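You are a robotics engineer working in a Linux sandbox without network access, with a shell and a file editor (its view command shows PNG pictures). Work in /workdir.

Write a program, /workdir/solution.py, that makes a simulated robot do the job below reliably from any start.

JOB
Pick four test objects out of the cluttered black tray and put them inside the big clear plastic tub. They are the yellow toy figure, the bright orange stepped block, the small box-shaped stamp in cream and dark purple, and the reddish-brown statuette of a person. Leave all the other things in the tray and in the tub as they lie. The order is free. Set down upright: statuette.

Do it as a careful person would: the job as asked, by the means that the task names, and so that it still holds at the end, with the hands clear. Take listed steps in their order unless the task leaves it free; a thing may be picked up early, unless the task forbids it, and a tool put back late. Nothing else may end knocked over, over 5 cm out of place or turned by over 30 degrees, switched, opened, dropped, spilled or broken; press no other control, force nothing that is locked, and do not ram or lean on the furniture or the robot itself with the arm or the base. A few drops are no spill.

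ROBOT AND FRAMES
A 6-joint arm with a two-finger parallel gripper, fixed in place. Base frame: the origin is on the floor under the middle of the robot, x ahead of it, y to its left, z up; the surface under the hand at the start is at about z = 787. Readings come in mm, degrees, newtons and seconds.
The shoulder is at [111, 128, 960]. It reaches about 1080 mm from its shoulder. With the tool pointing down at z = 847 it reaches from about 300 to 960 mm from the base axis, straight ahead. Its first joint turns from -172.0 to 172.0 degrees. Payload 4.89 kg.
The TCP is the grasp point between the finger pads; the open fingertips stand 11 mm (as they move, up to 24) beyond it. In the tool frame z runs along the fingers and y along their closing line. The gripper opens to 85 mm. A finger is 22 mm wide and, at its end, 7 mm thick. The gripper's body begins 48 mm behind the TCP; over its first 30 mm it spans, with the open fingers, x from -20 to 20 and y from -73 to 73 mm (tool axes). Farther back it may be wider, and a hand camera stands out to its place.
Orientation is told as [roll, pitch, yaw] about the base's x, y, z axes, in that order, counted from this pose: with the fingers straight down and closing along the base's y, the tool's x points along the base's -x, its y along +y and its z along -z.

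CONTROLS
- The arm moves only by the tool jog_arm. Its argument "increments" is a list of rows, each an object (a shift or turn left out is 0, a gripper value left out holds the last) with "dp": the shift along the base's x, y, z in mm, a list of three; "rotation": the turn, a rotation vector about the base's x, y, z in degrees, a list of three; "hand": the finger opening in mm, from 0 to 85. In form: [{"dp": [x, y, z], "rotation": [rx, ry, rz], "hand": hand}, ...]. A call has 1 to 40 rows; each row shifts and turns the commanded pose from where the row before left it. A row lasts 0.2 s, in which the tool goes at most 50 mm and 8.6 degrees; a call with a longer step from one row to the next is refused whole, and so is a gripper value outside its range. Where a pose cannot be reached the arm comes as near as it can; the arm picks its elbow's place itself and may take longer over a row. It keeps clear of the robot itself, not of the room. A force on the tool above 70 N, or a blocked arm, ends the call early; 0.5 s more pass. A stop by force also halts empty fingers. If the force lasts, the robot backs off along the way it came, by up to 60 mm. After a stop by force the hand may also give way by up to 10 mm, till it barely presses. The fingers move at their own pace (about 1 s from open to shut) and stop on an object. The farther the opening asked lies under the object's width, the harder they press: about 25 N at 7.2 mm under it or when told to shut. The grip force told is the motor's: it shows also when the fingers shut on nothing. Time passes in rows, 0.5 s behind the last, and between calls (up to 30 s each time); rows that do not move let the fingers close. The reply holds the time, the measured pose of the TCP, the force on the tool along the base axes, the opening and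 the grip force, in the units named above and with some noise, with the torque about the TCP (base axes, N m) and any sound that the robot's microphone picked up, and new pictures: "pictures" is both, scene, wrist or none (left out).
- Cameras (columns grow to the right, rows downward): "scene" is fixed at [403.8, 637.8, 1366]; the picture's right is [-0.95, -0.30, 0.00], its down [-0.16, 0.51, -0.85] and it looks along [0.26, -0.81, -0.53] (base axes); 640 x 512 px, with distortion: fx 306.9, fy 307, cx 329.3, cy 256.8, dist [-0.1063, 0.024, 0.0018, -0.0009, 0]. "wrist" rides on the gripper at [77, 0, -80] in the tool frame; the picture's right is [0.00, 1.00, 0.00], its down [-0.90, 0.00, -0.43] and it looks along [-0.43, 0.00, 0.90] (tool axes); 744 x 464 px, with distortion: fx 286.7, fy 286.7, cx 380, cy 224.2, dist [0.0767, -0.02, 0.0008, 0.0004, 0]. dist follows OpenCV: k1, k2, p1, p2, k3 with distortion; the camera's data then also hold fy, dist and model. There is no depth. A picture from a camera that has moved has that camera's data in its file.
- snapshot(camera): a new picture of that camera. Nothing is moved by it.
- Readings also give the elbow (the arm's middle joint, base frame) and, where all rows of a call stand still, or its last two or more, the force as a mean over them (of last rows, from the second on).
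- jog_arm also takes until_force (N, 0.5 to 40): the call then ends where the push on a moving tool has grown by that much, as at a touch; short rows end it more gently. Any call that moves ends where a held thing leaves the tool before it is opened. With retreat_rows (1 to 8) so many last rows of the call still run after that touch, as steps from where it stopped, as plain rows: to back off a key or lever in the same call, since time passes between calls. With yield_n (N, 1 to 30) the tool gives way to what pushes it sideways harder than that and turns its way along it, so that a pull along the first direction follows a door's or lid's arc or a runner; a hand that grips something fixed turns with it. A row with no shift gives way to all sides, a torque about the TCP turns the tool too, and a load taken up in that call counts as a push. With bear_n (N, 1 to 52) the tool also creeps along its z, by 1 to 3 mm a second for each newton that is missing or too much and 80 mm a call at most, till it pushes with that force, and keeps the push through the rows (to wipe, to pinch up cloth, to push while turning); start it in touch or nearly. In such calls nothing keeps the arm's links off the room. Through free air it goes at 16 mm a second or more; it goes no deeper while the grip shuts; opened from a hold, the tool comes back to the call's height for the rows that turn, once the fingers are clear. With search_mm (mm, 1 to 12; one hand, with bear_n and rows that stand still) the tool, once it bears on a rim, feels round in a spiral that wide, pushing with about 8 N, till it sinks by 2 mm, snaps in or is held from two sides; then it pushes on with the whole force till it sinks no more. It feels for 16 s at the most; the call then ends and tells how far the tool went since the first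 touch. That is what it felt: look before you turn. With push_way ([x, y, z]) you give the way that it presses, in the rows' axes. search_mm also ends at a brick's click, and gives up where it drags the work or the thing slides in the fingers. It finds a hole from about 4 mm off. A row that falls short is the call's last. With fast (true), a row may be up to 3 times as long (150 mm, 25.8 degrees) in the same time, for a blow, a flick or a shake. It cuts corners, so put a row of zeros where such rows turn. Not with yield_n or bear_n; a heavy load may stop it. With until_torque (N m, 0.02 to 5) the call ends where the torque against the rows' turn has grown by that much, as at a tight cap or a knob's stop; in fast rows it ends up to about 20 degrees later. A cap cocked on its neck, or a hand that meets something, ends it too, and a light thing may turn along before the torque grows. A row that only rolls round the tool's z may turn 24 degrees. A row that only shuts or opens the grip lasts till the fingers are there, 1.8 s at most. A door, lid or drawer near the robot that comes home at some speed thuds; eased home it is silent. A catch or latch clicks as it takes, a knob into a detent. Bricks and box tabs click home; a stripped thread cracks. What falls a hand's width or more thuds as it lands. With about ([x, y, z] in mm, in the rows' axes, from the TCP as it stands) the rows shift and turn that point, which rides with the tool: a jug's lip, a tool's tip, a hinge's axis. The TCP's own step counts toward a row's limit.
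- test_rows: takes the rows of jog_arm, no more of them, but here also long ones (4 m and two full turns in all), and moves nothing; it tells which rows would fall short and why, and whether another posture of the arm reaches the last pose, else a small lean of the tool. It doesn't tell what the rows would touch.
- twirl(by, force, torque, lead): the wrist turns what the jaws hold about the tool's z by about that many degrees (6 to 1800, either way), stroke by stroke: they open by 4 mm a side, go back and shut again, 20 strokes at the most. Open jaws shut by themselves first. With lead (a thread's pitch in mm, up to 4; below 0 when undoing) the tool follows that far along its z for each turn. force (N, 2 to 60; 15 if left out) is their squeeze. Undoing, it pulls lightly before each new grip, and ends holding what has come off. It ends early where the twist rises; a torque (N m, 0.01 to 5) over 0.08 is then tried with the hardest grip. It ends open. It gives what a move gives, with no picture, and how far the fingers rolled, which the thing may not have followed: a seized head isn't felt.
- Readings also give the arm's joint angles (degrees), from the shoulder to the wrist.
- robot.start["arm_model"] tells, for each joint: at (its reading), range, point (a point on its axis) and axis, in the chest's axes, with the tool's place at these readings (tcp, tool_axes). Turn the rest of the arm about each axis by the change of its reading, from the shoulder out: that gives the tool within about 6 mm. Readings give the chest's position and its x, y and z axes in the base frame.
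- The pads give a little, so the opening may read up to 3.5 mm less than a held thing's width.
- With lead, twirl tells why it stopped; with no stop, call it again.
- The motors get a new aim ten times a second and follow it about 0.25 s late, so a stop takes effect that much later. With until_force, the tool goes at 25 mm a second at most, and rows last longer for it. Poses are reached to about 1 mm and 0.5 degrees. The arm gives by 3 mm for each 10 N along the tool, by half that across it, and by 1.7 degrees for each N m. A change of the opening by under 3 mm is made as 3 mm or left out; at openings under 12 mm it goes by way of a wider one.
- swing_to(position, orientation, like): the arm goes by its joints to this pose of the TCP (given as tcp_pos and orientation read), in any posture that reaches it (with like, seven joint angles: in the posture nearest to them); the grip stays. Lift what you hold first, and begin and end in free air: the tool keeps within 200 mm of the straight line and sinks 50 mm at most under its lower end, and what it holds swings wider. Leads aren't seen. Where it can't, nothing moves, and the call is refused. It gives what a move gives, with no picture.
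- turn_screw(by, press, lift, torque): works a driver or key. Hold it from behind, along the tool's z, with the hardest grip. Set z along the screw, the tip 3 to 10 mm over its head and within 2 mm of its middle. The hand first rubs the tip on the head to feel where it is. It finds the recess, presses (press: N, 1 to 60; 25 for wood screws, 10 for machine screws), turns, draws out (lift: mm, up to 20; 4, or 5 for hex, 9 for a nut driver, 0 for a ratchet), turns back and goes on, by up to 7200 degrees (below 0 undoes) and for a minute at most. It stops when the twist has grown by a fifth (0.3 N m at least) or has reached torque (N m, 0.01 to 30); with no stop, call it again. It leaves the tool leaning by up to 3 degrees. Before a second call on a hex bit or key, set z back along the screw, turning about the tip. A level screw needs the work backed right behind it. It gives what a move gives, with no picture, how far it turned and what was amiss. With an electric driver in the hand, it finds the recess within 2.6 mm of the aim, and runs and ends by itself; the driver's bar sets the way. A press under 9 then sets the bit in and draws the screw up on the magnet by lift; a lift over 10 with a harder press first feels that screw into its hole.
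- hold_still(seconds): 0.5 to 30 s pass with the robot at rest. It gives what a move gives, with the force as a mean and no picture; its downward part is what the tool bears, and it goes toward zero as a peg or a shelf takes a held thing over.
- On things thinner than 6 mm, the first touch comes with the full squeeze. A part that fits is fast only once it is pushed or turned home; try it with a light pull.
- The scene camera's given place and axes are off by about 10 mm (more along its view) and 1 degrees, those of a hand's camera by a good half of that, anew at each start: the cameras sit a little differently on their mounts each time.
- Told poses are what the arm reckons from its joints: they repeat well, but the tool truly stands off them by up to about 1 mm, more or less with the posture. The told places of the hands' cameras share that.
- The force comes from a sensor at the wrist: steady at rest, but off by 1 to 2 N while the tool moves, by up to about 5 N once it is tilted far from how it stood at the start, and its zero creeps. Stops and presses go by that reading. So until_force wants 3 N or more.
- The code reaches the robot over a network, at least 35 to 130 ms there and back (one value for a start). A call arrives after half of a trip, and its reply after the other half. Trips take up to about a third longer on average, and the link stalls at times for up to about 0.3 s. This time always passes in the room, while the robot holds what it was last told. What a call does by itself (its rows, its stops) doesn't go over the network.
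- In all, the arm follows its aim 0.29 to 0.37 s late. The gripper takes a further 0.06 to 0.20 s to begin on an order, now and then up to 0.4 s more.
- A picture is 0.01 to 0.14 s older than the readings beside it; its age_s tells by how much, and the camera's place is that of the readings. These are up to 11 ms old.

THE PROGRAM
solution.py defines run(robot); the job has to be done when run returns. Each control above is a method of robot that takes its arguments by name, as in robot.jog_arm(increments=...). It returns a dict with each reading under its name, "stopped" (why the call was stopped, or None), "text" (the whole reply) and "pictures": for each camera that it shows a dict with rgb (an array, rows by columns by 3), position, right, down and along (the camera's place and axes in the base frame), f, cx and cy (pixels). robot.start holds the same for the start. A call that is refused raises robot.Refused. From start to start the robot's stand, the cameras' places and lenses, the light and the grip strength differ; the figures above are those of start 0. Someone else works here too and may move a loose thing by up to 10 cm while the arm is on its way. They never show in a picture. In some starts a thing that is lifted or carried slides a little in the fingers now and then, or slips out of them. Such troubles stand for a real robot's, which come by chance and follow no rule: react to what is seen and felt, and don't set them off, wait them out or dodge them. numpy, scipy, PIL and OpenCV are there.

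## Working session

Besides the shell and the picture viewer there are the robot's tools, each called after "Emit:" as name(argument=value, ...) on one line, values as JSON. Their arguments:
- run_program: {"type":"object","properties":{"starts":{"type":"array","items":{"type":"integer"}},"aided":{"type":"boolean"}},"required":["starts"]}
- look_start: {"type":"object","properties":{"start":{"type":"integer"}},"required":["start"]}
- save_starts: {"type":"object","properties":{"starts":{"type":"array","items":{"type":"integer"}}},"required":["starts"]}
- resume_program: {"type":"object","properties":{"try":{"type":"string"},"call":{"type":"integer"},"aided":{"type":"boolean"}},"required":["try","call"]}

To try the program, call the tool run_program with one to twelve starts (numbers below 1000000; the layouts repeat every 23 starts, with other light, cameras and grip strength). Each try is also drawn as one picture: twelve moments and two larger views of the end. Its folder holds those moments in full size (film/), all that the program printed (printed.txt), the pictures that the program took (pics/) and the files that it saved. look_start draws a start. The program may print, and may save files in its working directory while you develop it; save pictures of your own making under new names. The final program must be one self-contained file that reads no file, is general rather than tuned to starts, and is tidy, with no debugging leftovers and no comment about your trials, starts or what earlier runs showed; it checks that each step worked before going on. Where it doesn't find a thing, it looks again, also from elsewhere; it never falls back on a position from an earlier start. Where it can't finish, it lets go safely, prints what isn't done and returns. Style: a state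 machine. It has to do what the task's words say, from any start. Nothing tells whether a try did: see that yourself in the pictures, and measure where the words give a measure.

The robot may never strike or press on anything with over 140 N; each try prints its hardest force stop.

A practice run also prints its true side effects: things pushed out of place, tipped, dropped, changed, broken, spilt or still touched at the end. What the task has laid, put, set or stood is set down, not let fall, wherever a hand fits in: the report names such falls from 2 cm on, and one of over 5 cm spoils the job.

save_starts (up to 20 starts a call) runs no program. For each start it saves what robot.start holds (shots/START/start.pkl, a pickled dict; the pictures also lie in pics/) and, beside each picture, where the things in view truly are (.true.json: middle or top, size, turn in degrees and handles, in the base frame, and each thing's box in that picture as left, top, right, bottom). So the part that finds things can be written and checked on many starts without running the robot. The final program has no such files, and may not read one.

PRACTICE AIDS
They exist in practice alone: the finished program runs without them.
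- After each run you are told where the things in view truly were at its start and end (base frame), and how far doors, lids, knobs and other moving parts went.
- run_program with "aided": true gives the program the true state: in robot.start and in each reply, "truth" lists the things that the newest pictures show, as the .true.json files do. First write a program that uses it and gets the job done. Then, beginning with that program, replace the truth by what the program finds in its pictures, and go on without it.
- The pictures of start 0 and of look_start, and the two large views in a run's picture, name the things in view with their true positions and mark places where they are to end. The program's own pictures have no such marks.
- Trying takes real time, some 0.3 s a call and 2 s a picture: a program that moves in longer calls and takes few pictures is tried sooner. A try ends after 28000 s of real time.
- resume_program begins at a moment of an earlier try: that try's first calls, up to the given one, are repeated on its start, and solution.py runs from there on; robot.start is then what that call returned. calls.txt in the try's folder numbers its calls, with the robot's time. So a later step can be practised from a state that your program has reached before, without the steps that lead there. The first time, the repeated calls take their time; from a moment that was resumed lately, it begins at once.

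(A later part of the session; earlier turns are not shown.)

View /workdir/dev/t.png

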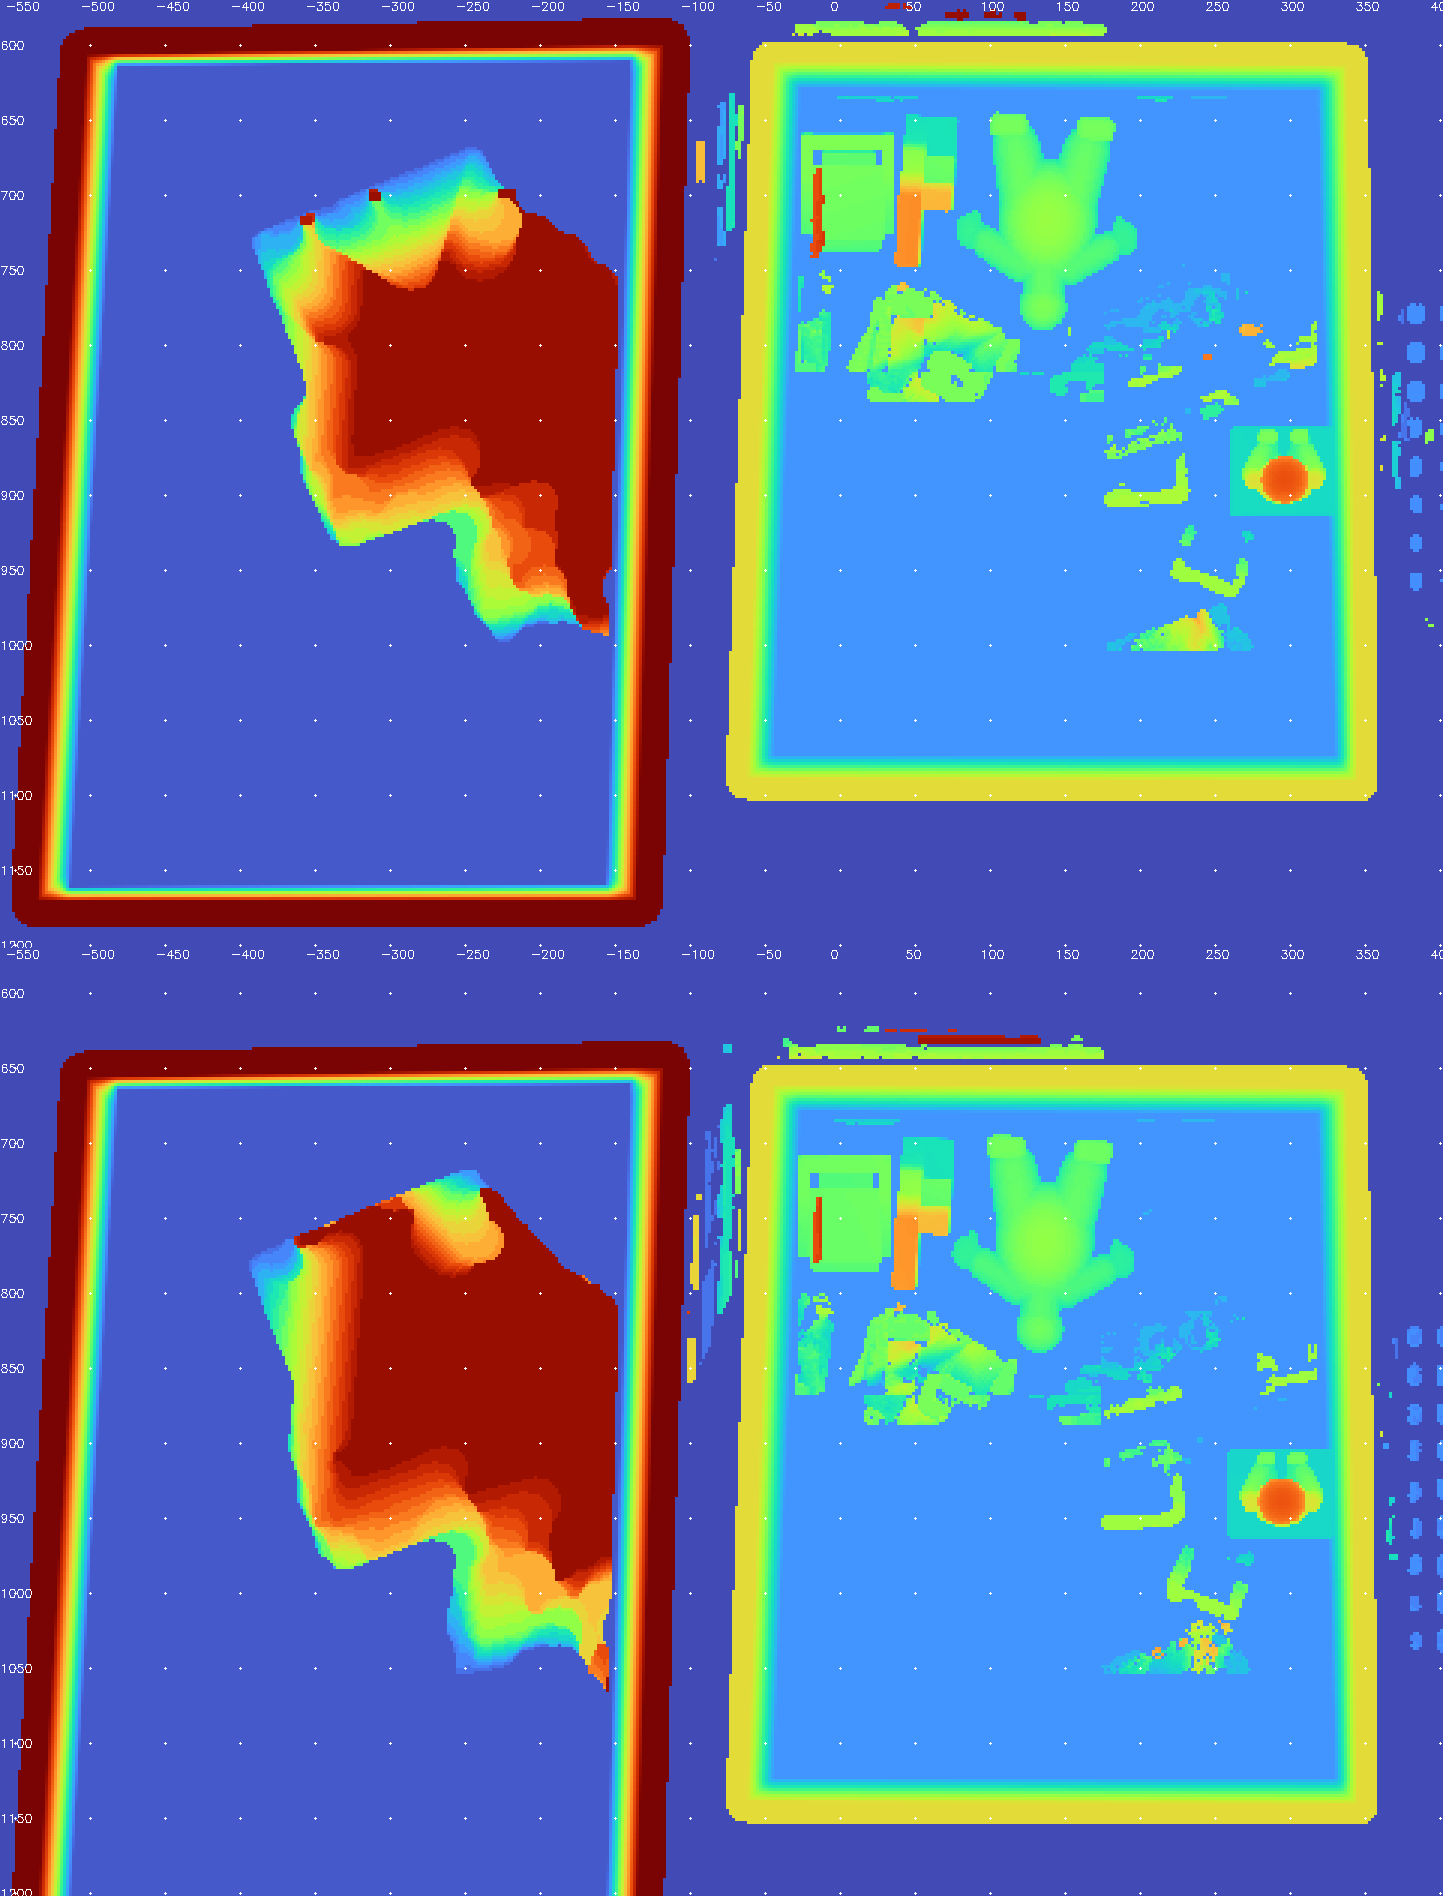

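```bash
cd /workdir; ls; ls src dev; wc -l src/*; cat src/a_base.py
```

```text
dev
pics
runs
shots
solution.py
src
start0
dev:
V3.pkl
V6.pkl
_all.py
aid1.py
aid2.py
aid3.py
aid_base.py
c1.py
c2.py
cal0.npy
cal1.npy
cal13.npy
cal15.npy
cal17.npy
cal19.npy
cal21.npy
cal3.npy
cal4.npy
cal7.npy
cal9.npy
cams.py
col1.py
colours.pkl
data.py
fitm.py
hull.py
lib0.py
mont.py
o1.txt
o2.txt
ov.py
ovw0.png
ovw1.png
ovw2.png
survey.py
sweep0.py
t.png
t.py
t0.png
t1.png
t2.png
t3.py
t4.py
tb1.py
tf1.py
things.pkl
tray1.py
trayM.npy
tub1.py
tub2.py
tubM.npy

src:
a_base.py
b_camera.py
c_shapes.py
d_find.py
e_world.py
  205 src/a_base.py
  135 src/b_camera.py
  134 src/c_shapes.py
  176 src/d_find.py
  260 src/e_world.py
  910 total
import itertools

import cv2
import numpy as np
from scipy import ndimage, optimize, spatial
from scipy.spatial.transform import Rotation

cv2.setNumThreads(1)

UP = np.array([0.0, 0.0, 1.0])
DOWN = np.diag([-1.0, 1.0, -1.0])       # the tool's axes when it points straight down
TABLE = 787.0
OPEN = 85.0
STILL = [{'dp': [0, 0, 0]}]


# ---------------------------------------------------------------- geometry

def turn(vectors):
    """Rotation matrices for rotation vectors in degrees."""
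    vectors = np.asarray(vectors, float)
    matrices = Rotation.from_rotvec(vectors.reshape(-1, 3), degrees=True).as_matrix()
    return matrices.reshape(vectors.shape[:-1] + (3, 3))


def turn_vector(matrices):
    vectors = Rotation.from_matrix(matrices.reshape(-1, 3, 3)).as_rotvec(degrees=True)
    return vectors.reshape(matrices.shape[:-1])


def yawed(degrees):
    return turn(np.multiply.outer(degrees, UP))


def norm(vectors):
    return np.linalg.norm(vectors, axis=-1)


def unit(vectors):
    return vectors / np.maximum(norm(vectors), 1e-9)[..., None]


def angle(a, b):
    return np.degrees(np.arccos(np.clip(np.sum(unit(a) * unit(b), -1), -1, 1)))


def shortest_turn(a, b):
    """The rotation vector that takes direction a to direction b."""
    return unit(np.cross(a, b) + [1e-9, 0, 0]) * angle(a, b)[..., None]


def lattice(*axes):
    return np.stack(np.meshgrid(*axes, indexing='ij'), -1)


def pose(rotation, position):
    """4 x 4 poses from rotations and positions; the two broadcast."""
    position = np.asarray(position, float)
    out = np.zeros(np.broadcast_shapes(rotation.shape[:-2], position.shape[:-1]) + (4, 4))
    out[..., :3, :3], out[..., :3, 3], out[..., 3, 3] = rotation, position, 1
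    return out


def spot(poses):
    return poses[..., :3, 3]


def axes(poses):
    return poses[..., :3, :3]


def shifted(poses, shift):
    return pose(axes(poses), spot(poses) + shift)


def inverse(poses):
    return np.linalg.inv(poses)


def placed(poses, points):
    """The points (n, 3) as each of the poses carries them."""
    return points @ axes(poses).swapaxes(-1, -2) + spot(poses)[..., None, :]


# ---------------------------------------------------------------- the robot

def fingertip(gap):
    """How far the fingertips stand beyond the TCP: they swing on 57 mm links."""
    return 24.3 - 57 + np.sqrt(57 ** 2 - (gap / 2 - 5.3) ** 2)


def finger_parts(gap):
    """Pads, followers and links as prisms along the tool's x: (half width, outline in y, z)."""
    y, z = gap / 2, fingertip(gap)
    finger = [(11, [(y, z), (y + 8, z), (y + 9, z - 38), (y, z - 38)]),
              (14, [(y, z - 37), (y + 26, z - 37), (y + 32, z - 50), (y, z - 50)]),
              (20, [(y + 1, z - 46), (y + 32, z - 48), (min(y + 60, 73), -82), (6, -82)])]
    return [(half, np.array(outline) * (side, 1)) for half, outline in finger for side in (1, -1)]


class Arm:
    """Kinematics and motion of the arm."""

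    def __init__(self, robot):
        self.robot = robot
        model = robot.start['arm_model']
        chest = np.array(robot.start['chest position'])
        point, axis = np.array(model['point']), np.array(model['axis'])
        self.base = point[0] + chest
        self.side = (point[5] - point[0]) @ axis[1]
        self.links = [norm(np.cross(point[b] - point[a], axis[1])) for a, b in ((1, 3), (3, 4))]
        self.wrist = abs((point[6] - point[5]) @ axis[5])
        self.length = (model['tcp'] - point[5]) @ axis[6]
        self.note(robot.start)

    def note(self, reply):
        self.reply = reply
        self.gap = reply['finger_gap']
        lean = Rotation.from_euler('xyz', reply['orientation'], degrees=True).as_matrix()
        self.at = pose(lean @ DOWN, reply['tcp_pos'])

    def posture(self, poses):
        """Base joint, last joint, stretch, bend of the wrist, and the wrist's two centres."""
        along = poses[..., :3, 2]
        centre = spot(poses) - self.length * along
        out = centre - self.base
        radius = np.maximum(norm(out[..., :2]), self.side)
        first = np.arctan2(out[..., 1], out[..., 0]) - np.arcsin(self.side / radius)
        across = np.stack([-np.sin(first), np.cos(first), 0 * first], -1)
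        fifth = unit(np.cross(across, along))
        last = np.arctan2(np.sum(fifth * poses[..., :3, 1], -1), np.sum(fifth * poses[..., :3, 0], -1))
        inner = centre + self.wrist * fifth - self.side * across
        stretch = norm(inner - self.base)
        return np.degrees(first), -np.degrees(last), stretch, angle(across, along), centre, inner

    def reaches(self, poses, spare=0):
        _, last, stretch, bend, centre, inner = self.posture(poses)
        return ((np.abs(last) < 168 - spare / 4) & (np.abs(bend - 90) < 58)
                & (stretch < sum(self.links) - 17 - spare) & (stretch > 290 + spare)
                & (norm((spot(poses) - self.base)[..., :2]) > 330)
                & (np.minimum(centre[..., 2], inner[..., 2]) > TABLE + 120))

    def coordinates(self, at):
        """Position, lean and yaw of a pose, the yaw unwrapped as the last joint must take it."""
        lean = shortest_turn(-UP, at[:3, 2])
        level = turn(-lean) @ axes(at) @ DOWN
        first, last = self.posture(at)[:2]
        yaw = np.degrees(np.arctan2(level[1, 0], level[0, 0]))
        yaw += 360 * np.round((first - last - yaw) / 360)
        return np.r_[spot(at), lean[:2], yaw]

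    def between(self, start, end, step):
        """Poses from behind start up to end, at most step mm and 7.5 degrees apart."""
        a, b = self.coordinates(start), self.coordinates(end)
        swing = norm(b[3:5] - a[3:5]) + abs(b[5] - a[5])
        count = int(np.ceil(max(norm(b[:3] - a[:3]) / step, swing / min(7.5, step / 4), 1)))
        c = np.linspace(a, b, count + 1)[1:]
        return pose(turn(c[:, 3:] * (1, 1, 0)) @ yawed(c[:, 5]) @ DOWN, c[:, :3])

    def follow(self, waypoints, step=45, hand=None, picture=False, **limits):
        """Goes through the waypoints; tells whether the tool got to the last one unhindered."""
        path = [self.at]
        for waypoint in waypoints:
            path.extend(self.between(path[-1], waypoint, step))
        while len(path) > 1:
            rows = [{'dp': (spot(b) - spot(a)).tolist(), 'rotation': turn_vector(axes(b) @ axes(a).T).tolist()}
                    for a, b in zip(path, path[1:39])]
            path = path[len(rows):]
            shown = picture and len(path) == 1
            if hand is not None:
                rows[0]['hand'] = float(hand)
            self.note(self.robot.jog_arm(increments=rows + STILL * 2 * shown,
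                                         pictures='wrist' if shown else 'none', **limits))
            error = inverse(path[0]) @ self.at
            if self.reply['stopped'] or norm(spot(error)) > 8 or norm(turn_vector(axes(error))) > 4:
                return False
        return True

    def grip(self, gap):
        self.note(self.robot.jog_arm(increments=[{'hand': float(gap)}] + STILL * 2))

    def picture(self):
        if 'wrist' not in self.reply['pictures']:
            self.note(self.robot.jog_arm(increments=STILL * 2, pictures='wrist'))
        return self.reply['pictures']['wrist']

    def viewpoint(self, mount, eye, target, lowest):
        """The handiest tool pose that has the camera at or near eye and the target well in view."""
        eye = np.array(eye, float)
        out = unit((eye - self.base) * (1, 1, 0))
        leans = turn(np.multiply.outer(np.arange(-20, 36, 5), np.cross(out, UP)))
        rotations = (leans[:, None] @ yawed(np.arange(0, 360, 10)) @ DOWN).reshape(-1, 3, 3)
        pull = -20 * out if norm((eye - self.base)[:2]) > 550 else 20 * out
        for _ in range(30):
            tools = pose(rotations, eye - rotations @ spot(mount))
            spot(tools)[:, 2] = np.maximum(spot(tools)[:, 2], lowest)
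            seen = placed(inverse(tools @ mount), np.array([target], float))[:, 0]
            off = np.degrees(np.arctan2(seen[:, :2], seen[:, 2:]))
            good = self.reaches(tools, 8) & (np.abs(off[:, 0]) < 28) & (np.abs(off[:, 1] + 7) < 13)
            if good.any():
                cost = (np.abs(self.posture(tools)[1] - self.posture(self.at)[1]) / 5
                        + angle(tools[:, :3, 2], -UP) + norm(off + (0, 5)))
                return tools[np.argmin(np.where(good, cost, np.inf))]
            eye += pull
        return None
```

```bash
cd /workdir; cat src/b_camera.py src/c_shapes.py
```

```text
# ---------------------------------------------------------------- the hand camera

class Camera:
    """The hand camera's lens, its place on the tool and its colour balance."""

    def __init__(self, picture, tool):
        self.matrix = np.array([[picture['f'], 0, picture['cx']],
                                [0, picture.get('fy', picture['f']), picture['cy']], [0, 0, 1.0]])
        self.dist = np.array(picture.get('dist', np.zeros(5)), float)
        self.shape = picture['rgb'].shape[:2]
        self.error = np.eye(4)
        self.balance = np.ones(3, np.float32)
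        self.told_mount = inverse(tool) @ self.told(picture)

    @staticmethod
    def told(picture):
        left, _, right = np.linalg.svd(np.array([picture[k] for k in ('right', 'down', 'along')], float).T)
        return pose(left @ right, picture['position'])

    @property
    def mount(self):
        return self.told_mount @ self.error

    def pixels(self, points):
        """Columns and rows of points that are given in the camera's frame."""
        k1, k2, p1, p2, k3 = self.dist.tolist()
        (fx, _, cx), (_, fy, cy) = self.matrix[:2].tolist()
        depth = np.maximum(points[..., 2], 1e-2)
        x, y = (points[..., 0] / depth).clip(-3, 3), (points[..., 1] / depth).clip(-3, 3)
        square = np.minimum(x * x + y * y, 3.0)
        gain = 1 + square * (k1 + square * (k2 + square * k3)) + 2 * (p1 * y + p2 * x)
        return (x * gain + p2 * square) * fx + cx, (y * gain + p1 * square) * fy + cy

    def rays(self, pixels):
        flat = cv2.undistortPoints(np.array(pixels, float).reshape(-1, 1, 2), self.matrix, self.dist)[:, 0]
        return np.c_[flat, np.ones(len(flat))]

    def hidden(self, gap):
        """The pixels that the gripper covers at this opening."""
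        mask = np.zeros(self.shape, np.uint8)
        palm = (20, np.array([(-40, -50), (40, -50), (40, -82), (-40, -82)]))
        for half, outline in finger_parts(gap) + [palm]:
            rim = np.linspace(outline, np.roll(outline, 1, 0), 6).reshape(-1, 2)
            corners = np.vstack([np.insert(rim, 0, x, 1) for x in (-half, half)])
            pixels = np.stack(self.pixels(placed(inverse(self.mount), corners)), 1)
            cv2.fillConvexPoly(mask, cv2.convexHull(pixels.round().astype(np.int32)), 1)
        return cv2.dilate(mask, np.ones((7, 7))) > 0

    def whiten(self, views):
        """Takes the colour cast from the many grey surfaces in the pictures."""
        colours = np.vstack([blur(np.float32(view.rgb), 3)[::8, ::8].reshape(-1, 3) for view in views])
        colours = colours[(colours.min(1) > 35) & (colours.max(1) < 230)]
        shares = colours / colours.mean(1, keepdims=True)
        grey = np.median(shares, 0)
        self.balance = 1 / np.median(shares[norm(shares - grey) < 0.1], 0)

    def calibrate(self, views):
        """Corrects the mount so that features matched between views lie on crossing rays."""
        sift = cv2.SIFT_create(2500, contrastThreshold=0.02, enable_precise_upscale=True)
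        features = []
        for view in views:
            grey = cv2.cvtColor(view.rgb, cv2.COLOR_RGB2GRAY)
            grey = cv2.convertScaleAbs(grey, alpha=np.clip(220 / np.percentile(grey, 99), 1, 3))
            keys, codes = sift.detectAndCompute(grey, np.uint8(~self.hidden(view.gap)))
            small = np.array([key.size < 12 for key in keys])
            features.append((self.rays([key.pt for key in keys])[small],
                             np.sqrt(codes / codes.sum(1, keepdims=True))[small]))
        owners, rays = [], []
        for i, j in itertools.combinations(range(len(views)), 2):
            if norm(spot(views[i].told) - spot(views[j].told)) > 30:
                likeness = features[i][1] @ features[j][1].T
                best = likeness.argmax(1)
                second, first = (1 - np.partition(likeness, -2, axis=1)[:, -2:]).T
                good = (first < 0.56 * second) & (likeness.argmax(0)[best] == np.arange(len(best)))
                owners += [(i, j)] * int(good.sum())
                rays.append(np.stack([features[i][0][good], features[j][0][best[good]]], 1))
        owners, rays, told = np.array(owners), np.vstack(rays), np.array([view.told for view in views])

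        def misses(error, used):
            eyes = (told @ pose(turn(error[:3]), error[3:]))[owners[used]]
            sights = np.einsum('nkij,nkj->nki', axes(eyes), rays[used])
            normals = np.cross(sights, (spot(eyes[:, 1]) - spot(eyes[:, 0]))[:, None])
            lines = np.einsum('nkij,nki->nkj', axes(eyes), normals[:, ::-1])
            return self.matrix[0, 0] * np.sum(normals[:, 0] * sights[:, 1], 1) / norm(lines[..., :2].reshape(-1, 4))

        error = np.zeros(6)
        for gate, scale in ((25, 3), (6, 1), (2, 0.5), (1.2, 0.3)):
            used = np.abs(misses(error, slice(None))) < gate
            error = optimize.least_squares(lambda e: np.r_[misses(e, used), 0.3 * e[:3], 0.03 * e[3:]],
                                           error, loss='cauchy', f_scale=scale).x
        self.error = pose(turn(error[:3]), error[3:])
        return used.sum()


class View:
    """One picture of the hand camera."""

    def __init__(self, camera, picture, gap):
        self.camera, self.gap = camera, gap
        self.rgb, self.told = np.array(picture['rgb'], np.uint8), camera.told(picture)
        self.layers = {}

    @property
    def eye(self):
        return self.told @ self.camera.error

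    def layer(self, maker):
        """What the maker derives from the picture, worked out once."""
        if maker not in self.layers:
            self.layers[maker] = maker(self)
        return self.layers[maker]

    def pixels(self, points):
        return self.camera.pixels(np.float32(points - spot(self.eye)) @ np.float32(axes(self.eye)))

    def sample(self, image, points):
        return lookup(image, *self.pixels(points))


def lookup(image, columns, rows):
    """The image at these places, 0 outside it."""
    flat = [np.float32(a).reshape(-1, a.shape[-1]) for a in (columns, rows)]
    parts = [cv2.remap(image, flat[0][i:i + 30000], flat[1][i:i + 30000], cv2.INTER_LINEAR)
             for i in range(0, len(flat[0]), 30000)]
    return np.concatenate(parts).reshape(columns.shape + image.shape[2:])


def blur(image, sigma):
    return cv2.GaussianBlur(image, (0, 0), sigma)


def uncovered(view):
    return np.float32(~view.camera.hidden(view.gap))


# ---------------------------------------------------------------- the four things

def box(middle, half, rounding=0.0):
    def distance(p):
        q = np.abs(p - middle) - half + rounding
        return norm(np.maximum(q, 0)) + np.minimum(q.max(-1), 0) - rounding
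    return distance


def egg(middle, radii):
    def distance(p):
        q = (p - middle) / radii + 1e-6
        return norm(q) * (norm(q) - 1) / norm(q / radii)
    return distance


def limb(start, end, start_radius, end_radius):
    def distance(p):
        line = np.subtract(end, start)
        t = np.clip((p - start) @ line / (line @ line), 0, 1)
        return norm(p - start - t[..., None] * line) - start_radius - t * (end_radius - start_radius)
    return distance


def polygon_distance(corners, p):
    """Signed distance of points in the plane from a polygon, negative inside."""
    corners = np.asarray(corners, float)
    nearest, inside = np.inf, False
    for a, b in zip(corners, np.roll(corners, -1, 0)):
        edge, q = b - a, p - a
        nearest = np.minimum(nearest, norm(q - np.clip(q @ edge / (edge @ edge), 0, 1)[..., None] * edge))
        left = (edge[0] * q[..., 1] - edge[1] * q[..., 0]) * edge[1] > 0
        inside = inside ^ (((a[1] > p[..., 1]) != (b[1] > p[..., 1])) & left)
    return np.where(inside, -nearest, nearest)


def prism(axis, low, high, corners):
    def distance(p):
        flat = polygon_distance(corners, np.delete(p, axis, -1))
        lengthwise = np.maximum(low - p[..., axis], p[..., axis] - high)
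        return np.hypot(np.maximum(flat, 0), np.maximum(lengthwise, 0)) + np.minimum(np.maximum(flat, lengthwise), 0)
    return distance


def paired(part):
    """The part and its mirror image across y."""
    return lambda p: part(np.stack([p[..., 0], np.abs(p[..., 1]), p[..., 2]], -1))


def sphere_points(count):
    z = 1 - (2 * np.arange(count) + 1) / count
    around = np.arange(count) * np.pi * (3 - np.sqrt(5))
    return np.stack([np.sqrt(1 - z * z) * np.cos(around), np.sqrt(1 - z * z) * np.sin(around), z], 1)


def spread(points, count):
    """Indices of points in an order that covers the cloud evenly from the first on."""
    order, gaps = [0], np.full(len(points), np.inf)
    for _ in range(min(count, len(points)) - 1):
        gaps = np.minimum(gaps, norm(points - points[order[-1]]))
        order.append(gaps.argmax())
    return order


class Field:
    """Distances on a regular grid; beyond the grid its border values hold."""

    def __init__(self, values, corner, cell):
        self.values, self.corner, self.cell = np.float32(values), np.asarray(corner, float), cell

    def __call__(self, points):
        index = np.moveaxis((points - self.corner) / self.cell, -1, 0)
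        return ndimage.map_coordinates(self.values, index, order=1, mode='nearest')


SIGHTS = sphere_points(300)


class Thing:
    """A thing's shape and colours, and where it was last seen."""

    def __init__(self, name, half, parts, pinch_axes, rests, upright=False):
        self.name, self.pinch_axes, self.upright = name, pinch_axes, upright
        self.rests = np.array(rests, float)      # its own directions that point up when it lies still
        self.colours = list(parts)
        self.pose = None
        grid = lattice(*[np.arange(-h - 12.3, h + 13, 1.5) for h in half])
        per_colour = np.array([np.min([part(grid) for part in group], 0) for group in parts.values()])
        values = per_colour.min(0)
        self.distance = Field(values, grid[0, 0, 0], 1.5)
        self.middle = grid[values < 0].mean(0)
        skin = np.abs(values) < 0.75
        normals = unit(np.stack(np.gradient(values), -1)[skin])
        self.skin = grid[skin] - normals * values[skin][:, None]
        self.skin_normals = normals
        order = spread(self.skin, 2400)
        self.points, self.normals = np.float32(self.skin[order]), np.float32(normals[order])
        self.labels = per_colour.argmin(0)[skin][order]
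        self.area = skin.sum() * 1.5 ** 2
        self.radius = norm(self.points).max()
        self.visible = np.ones((len(SIGHTS), len(order)), bool)
        solid = np.pad(values < 0, 1)
        for run in np.arange(2, 80, 3.0):
            ahead = self.points + 1.2 * self.normals + run * SIGHTS[:, None]
            index = np.rint((ahead - grid[0, 0, 0]) / 1.5).astype(int) + 1
            self.visible &= ~solid.take(np.ravel_multi_index(np.moveaxis(index, -1, 0), solid.shape, mode='clip'))


def make_things():
    x, y, z = np.eye(3)
    block = Thing('orange stepped block', (49, 17, 38), {'orange': [
        prism(1, -16.5, -3.2, [(-49, -37.5), (49, -37.5), (49, 37.5), (3, 37), (-12.5, 1.5), (-26.5, -1.5),
                               (-32, -19.5), (-49, -22.5)]),
        prism(1, -6, 16.5, [(-49, -37.5), (10.5, -37.5), (11.5, 28), (0, 27), (-4.5, 15), (-5, -7), (-22.5, -6),
                            (-23, -22), (-49, -22)])]}, (0, 1, 2), (z, y, -x))
    toy = Thing('yellow toy figure', (72, 60, 21), {'yellow': [
        egg((-1.5, 0, 0), (39.5, 32, 21)), egg((24.5, 0, 0), (15.5, 28, 14)), egg((56.5, 0, 1), (15, 15, 15)),
        limb((30, 0, 0), (50, 0, 1), 13, 12), paired(limb((-15, 15.5, -1.5), (-49, 23.5, -1), 16.5, 15)),
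        paired(box((-63, 29, 0), (7, 11.5, 16), 4)), paired(limb((29.5, 16, 0), (15.5, 40, 1), 11, 9.5)),
        paired(egg((8.5, 51.5, 2), (11, 8.5, 4))), paired(limb((5, 47, 2), (-3, 48, 2), 3, 2.5))]}, (1, 2), (z, -z))
    stamp = Thing('cream and purple stamp', (43, 30, 18), {
        'cream': [paired(prism(1, 24, 30, [(-33, -17), (-8, -18), (32, -13), (32, 13), (-8, 18), (-33, 17)])),
                  box((-28.5, 0, 15.5), (4.5, 26, 1.8)), box((-28.5, 0, -15.5), (4.5, 26, 1.8))],
        'purple': [box((12, 0, 0), (24, 23.5, 16.5), 1), box((-16, 0, 0), (5, 17, 13))],
        'dark': [box((39, 0, 0), (4, 22, 14), 2)]}, (1, 2), (z, -z, x, y, -y))
    statuette = Thing('reddish-brown statuette', (29, 35, 44), {'brown': [
        box((0, 0, -36.5), (28.5, 34.5, 7), 0.5), limb((6, 0, -26), (6.5, 0, -1), 15.5, 15),
        egg((7, 0, 4.5), (14, 19, 9)), egg((6, 0, 29), (14.7, 14.7, 14.7)), limb((6, 0, 8), (6, 0, 20), 6, 6),
        paired(limb((7, 20, 6), (2, 21.5, -12), 5, 5.5)), paired(limb((1.5, 21.5, -11.5), (-13.5, 14.5, -16.5), 5.5, 5)),
        paired(limb((0, 9, -23), (-19, 11, -24), 7, 6)), paired(box((-23, 10.5, -19), (3.5, 5.5, 10), 2.5))]},
        (0, 1, 2), (z,), upright=True)
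    return [block, toy, stamp, statuette]
```

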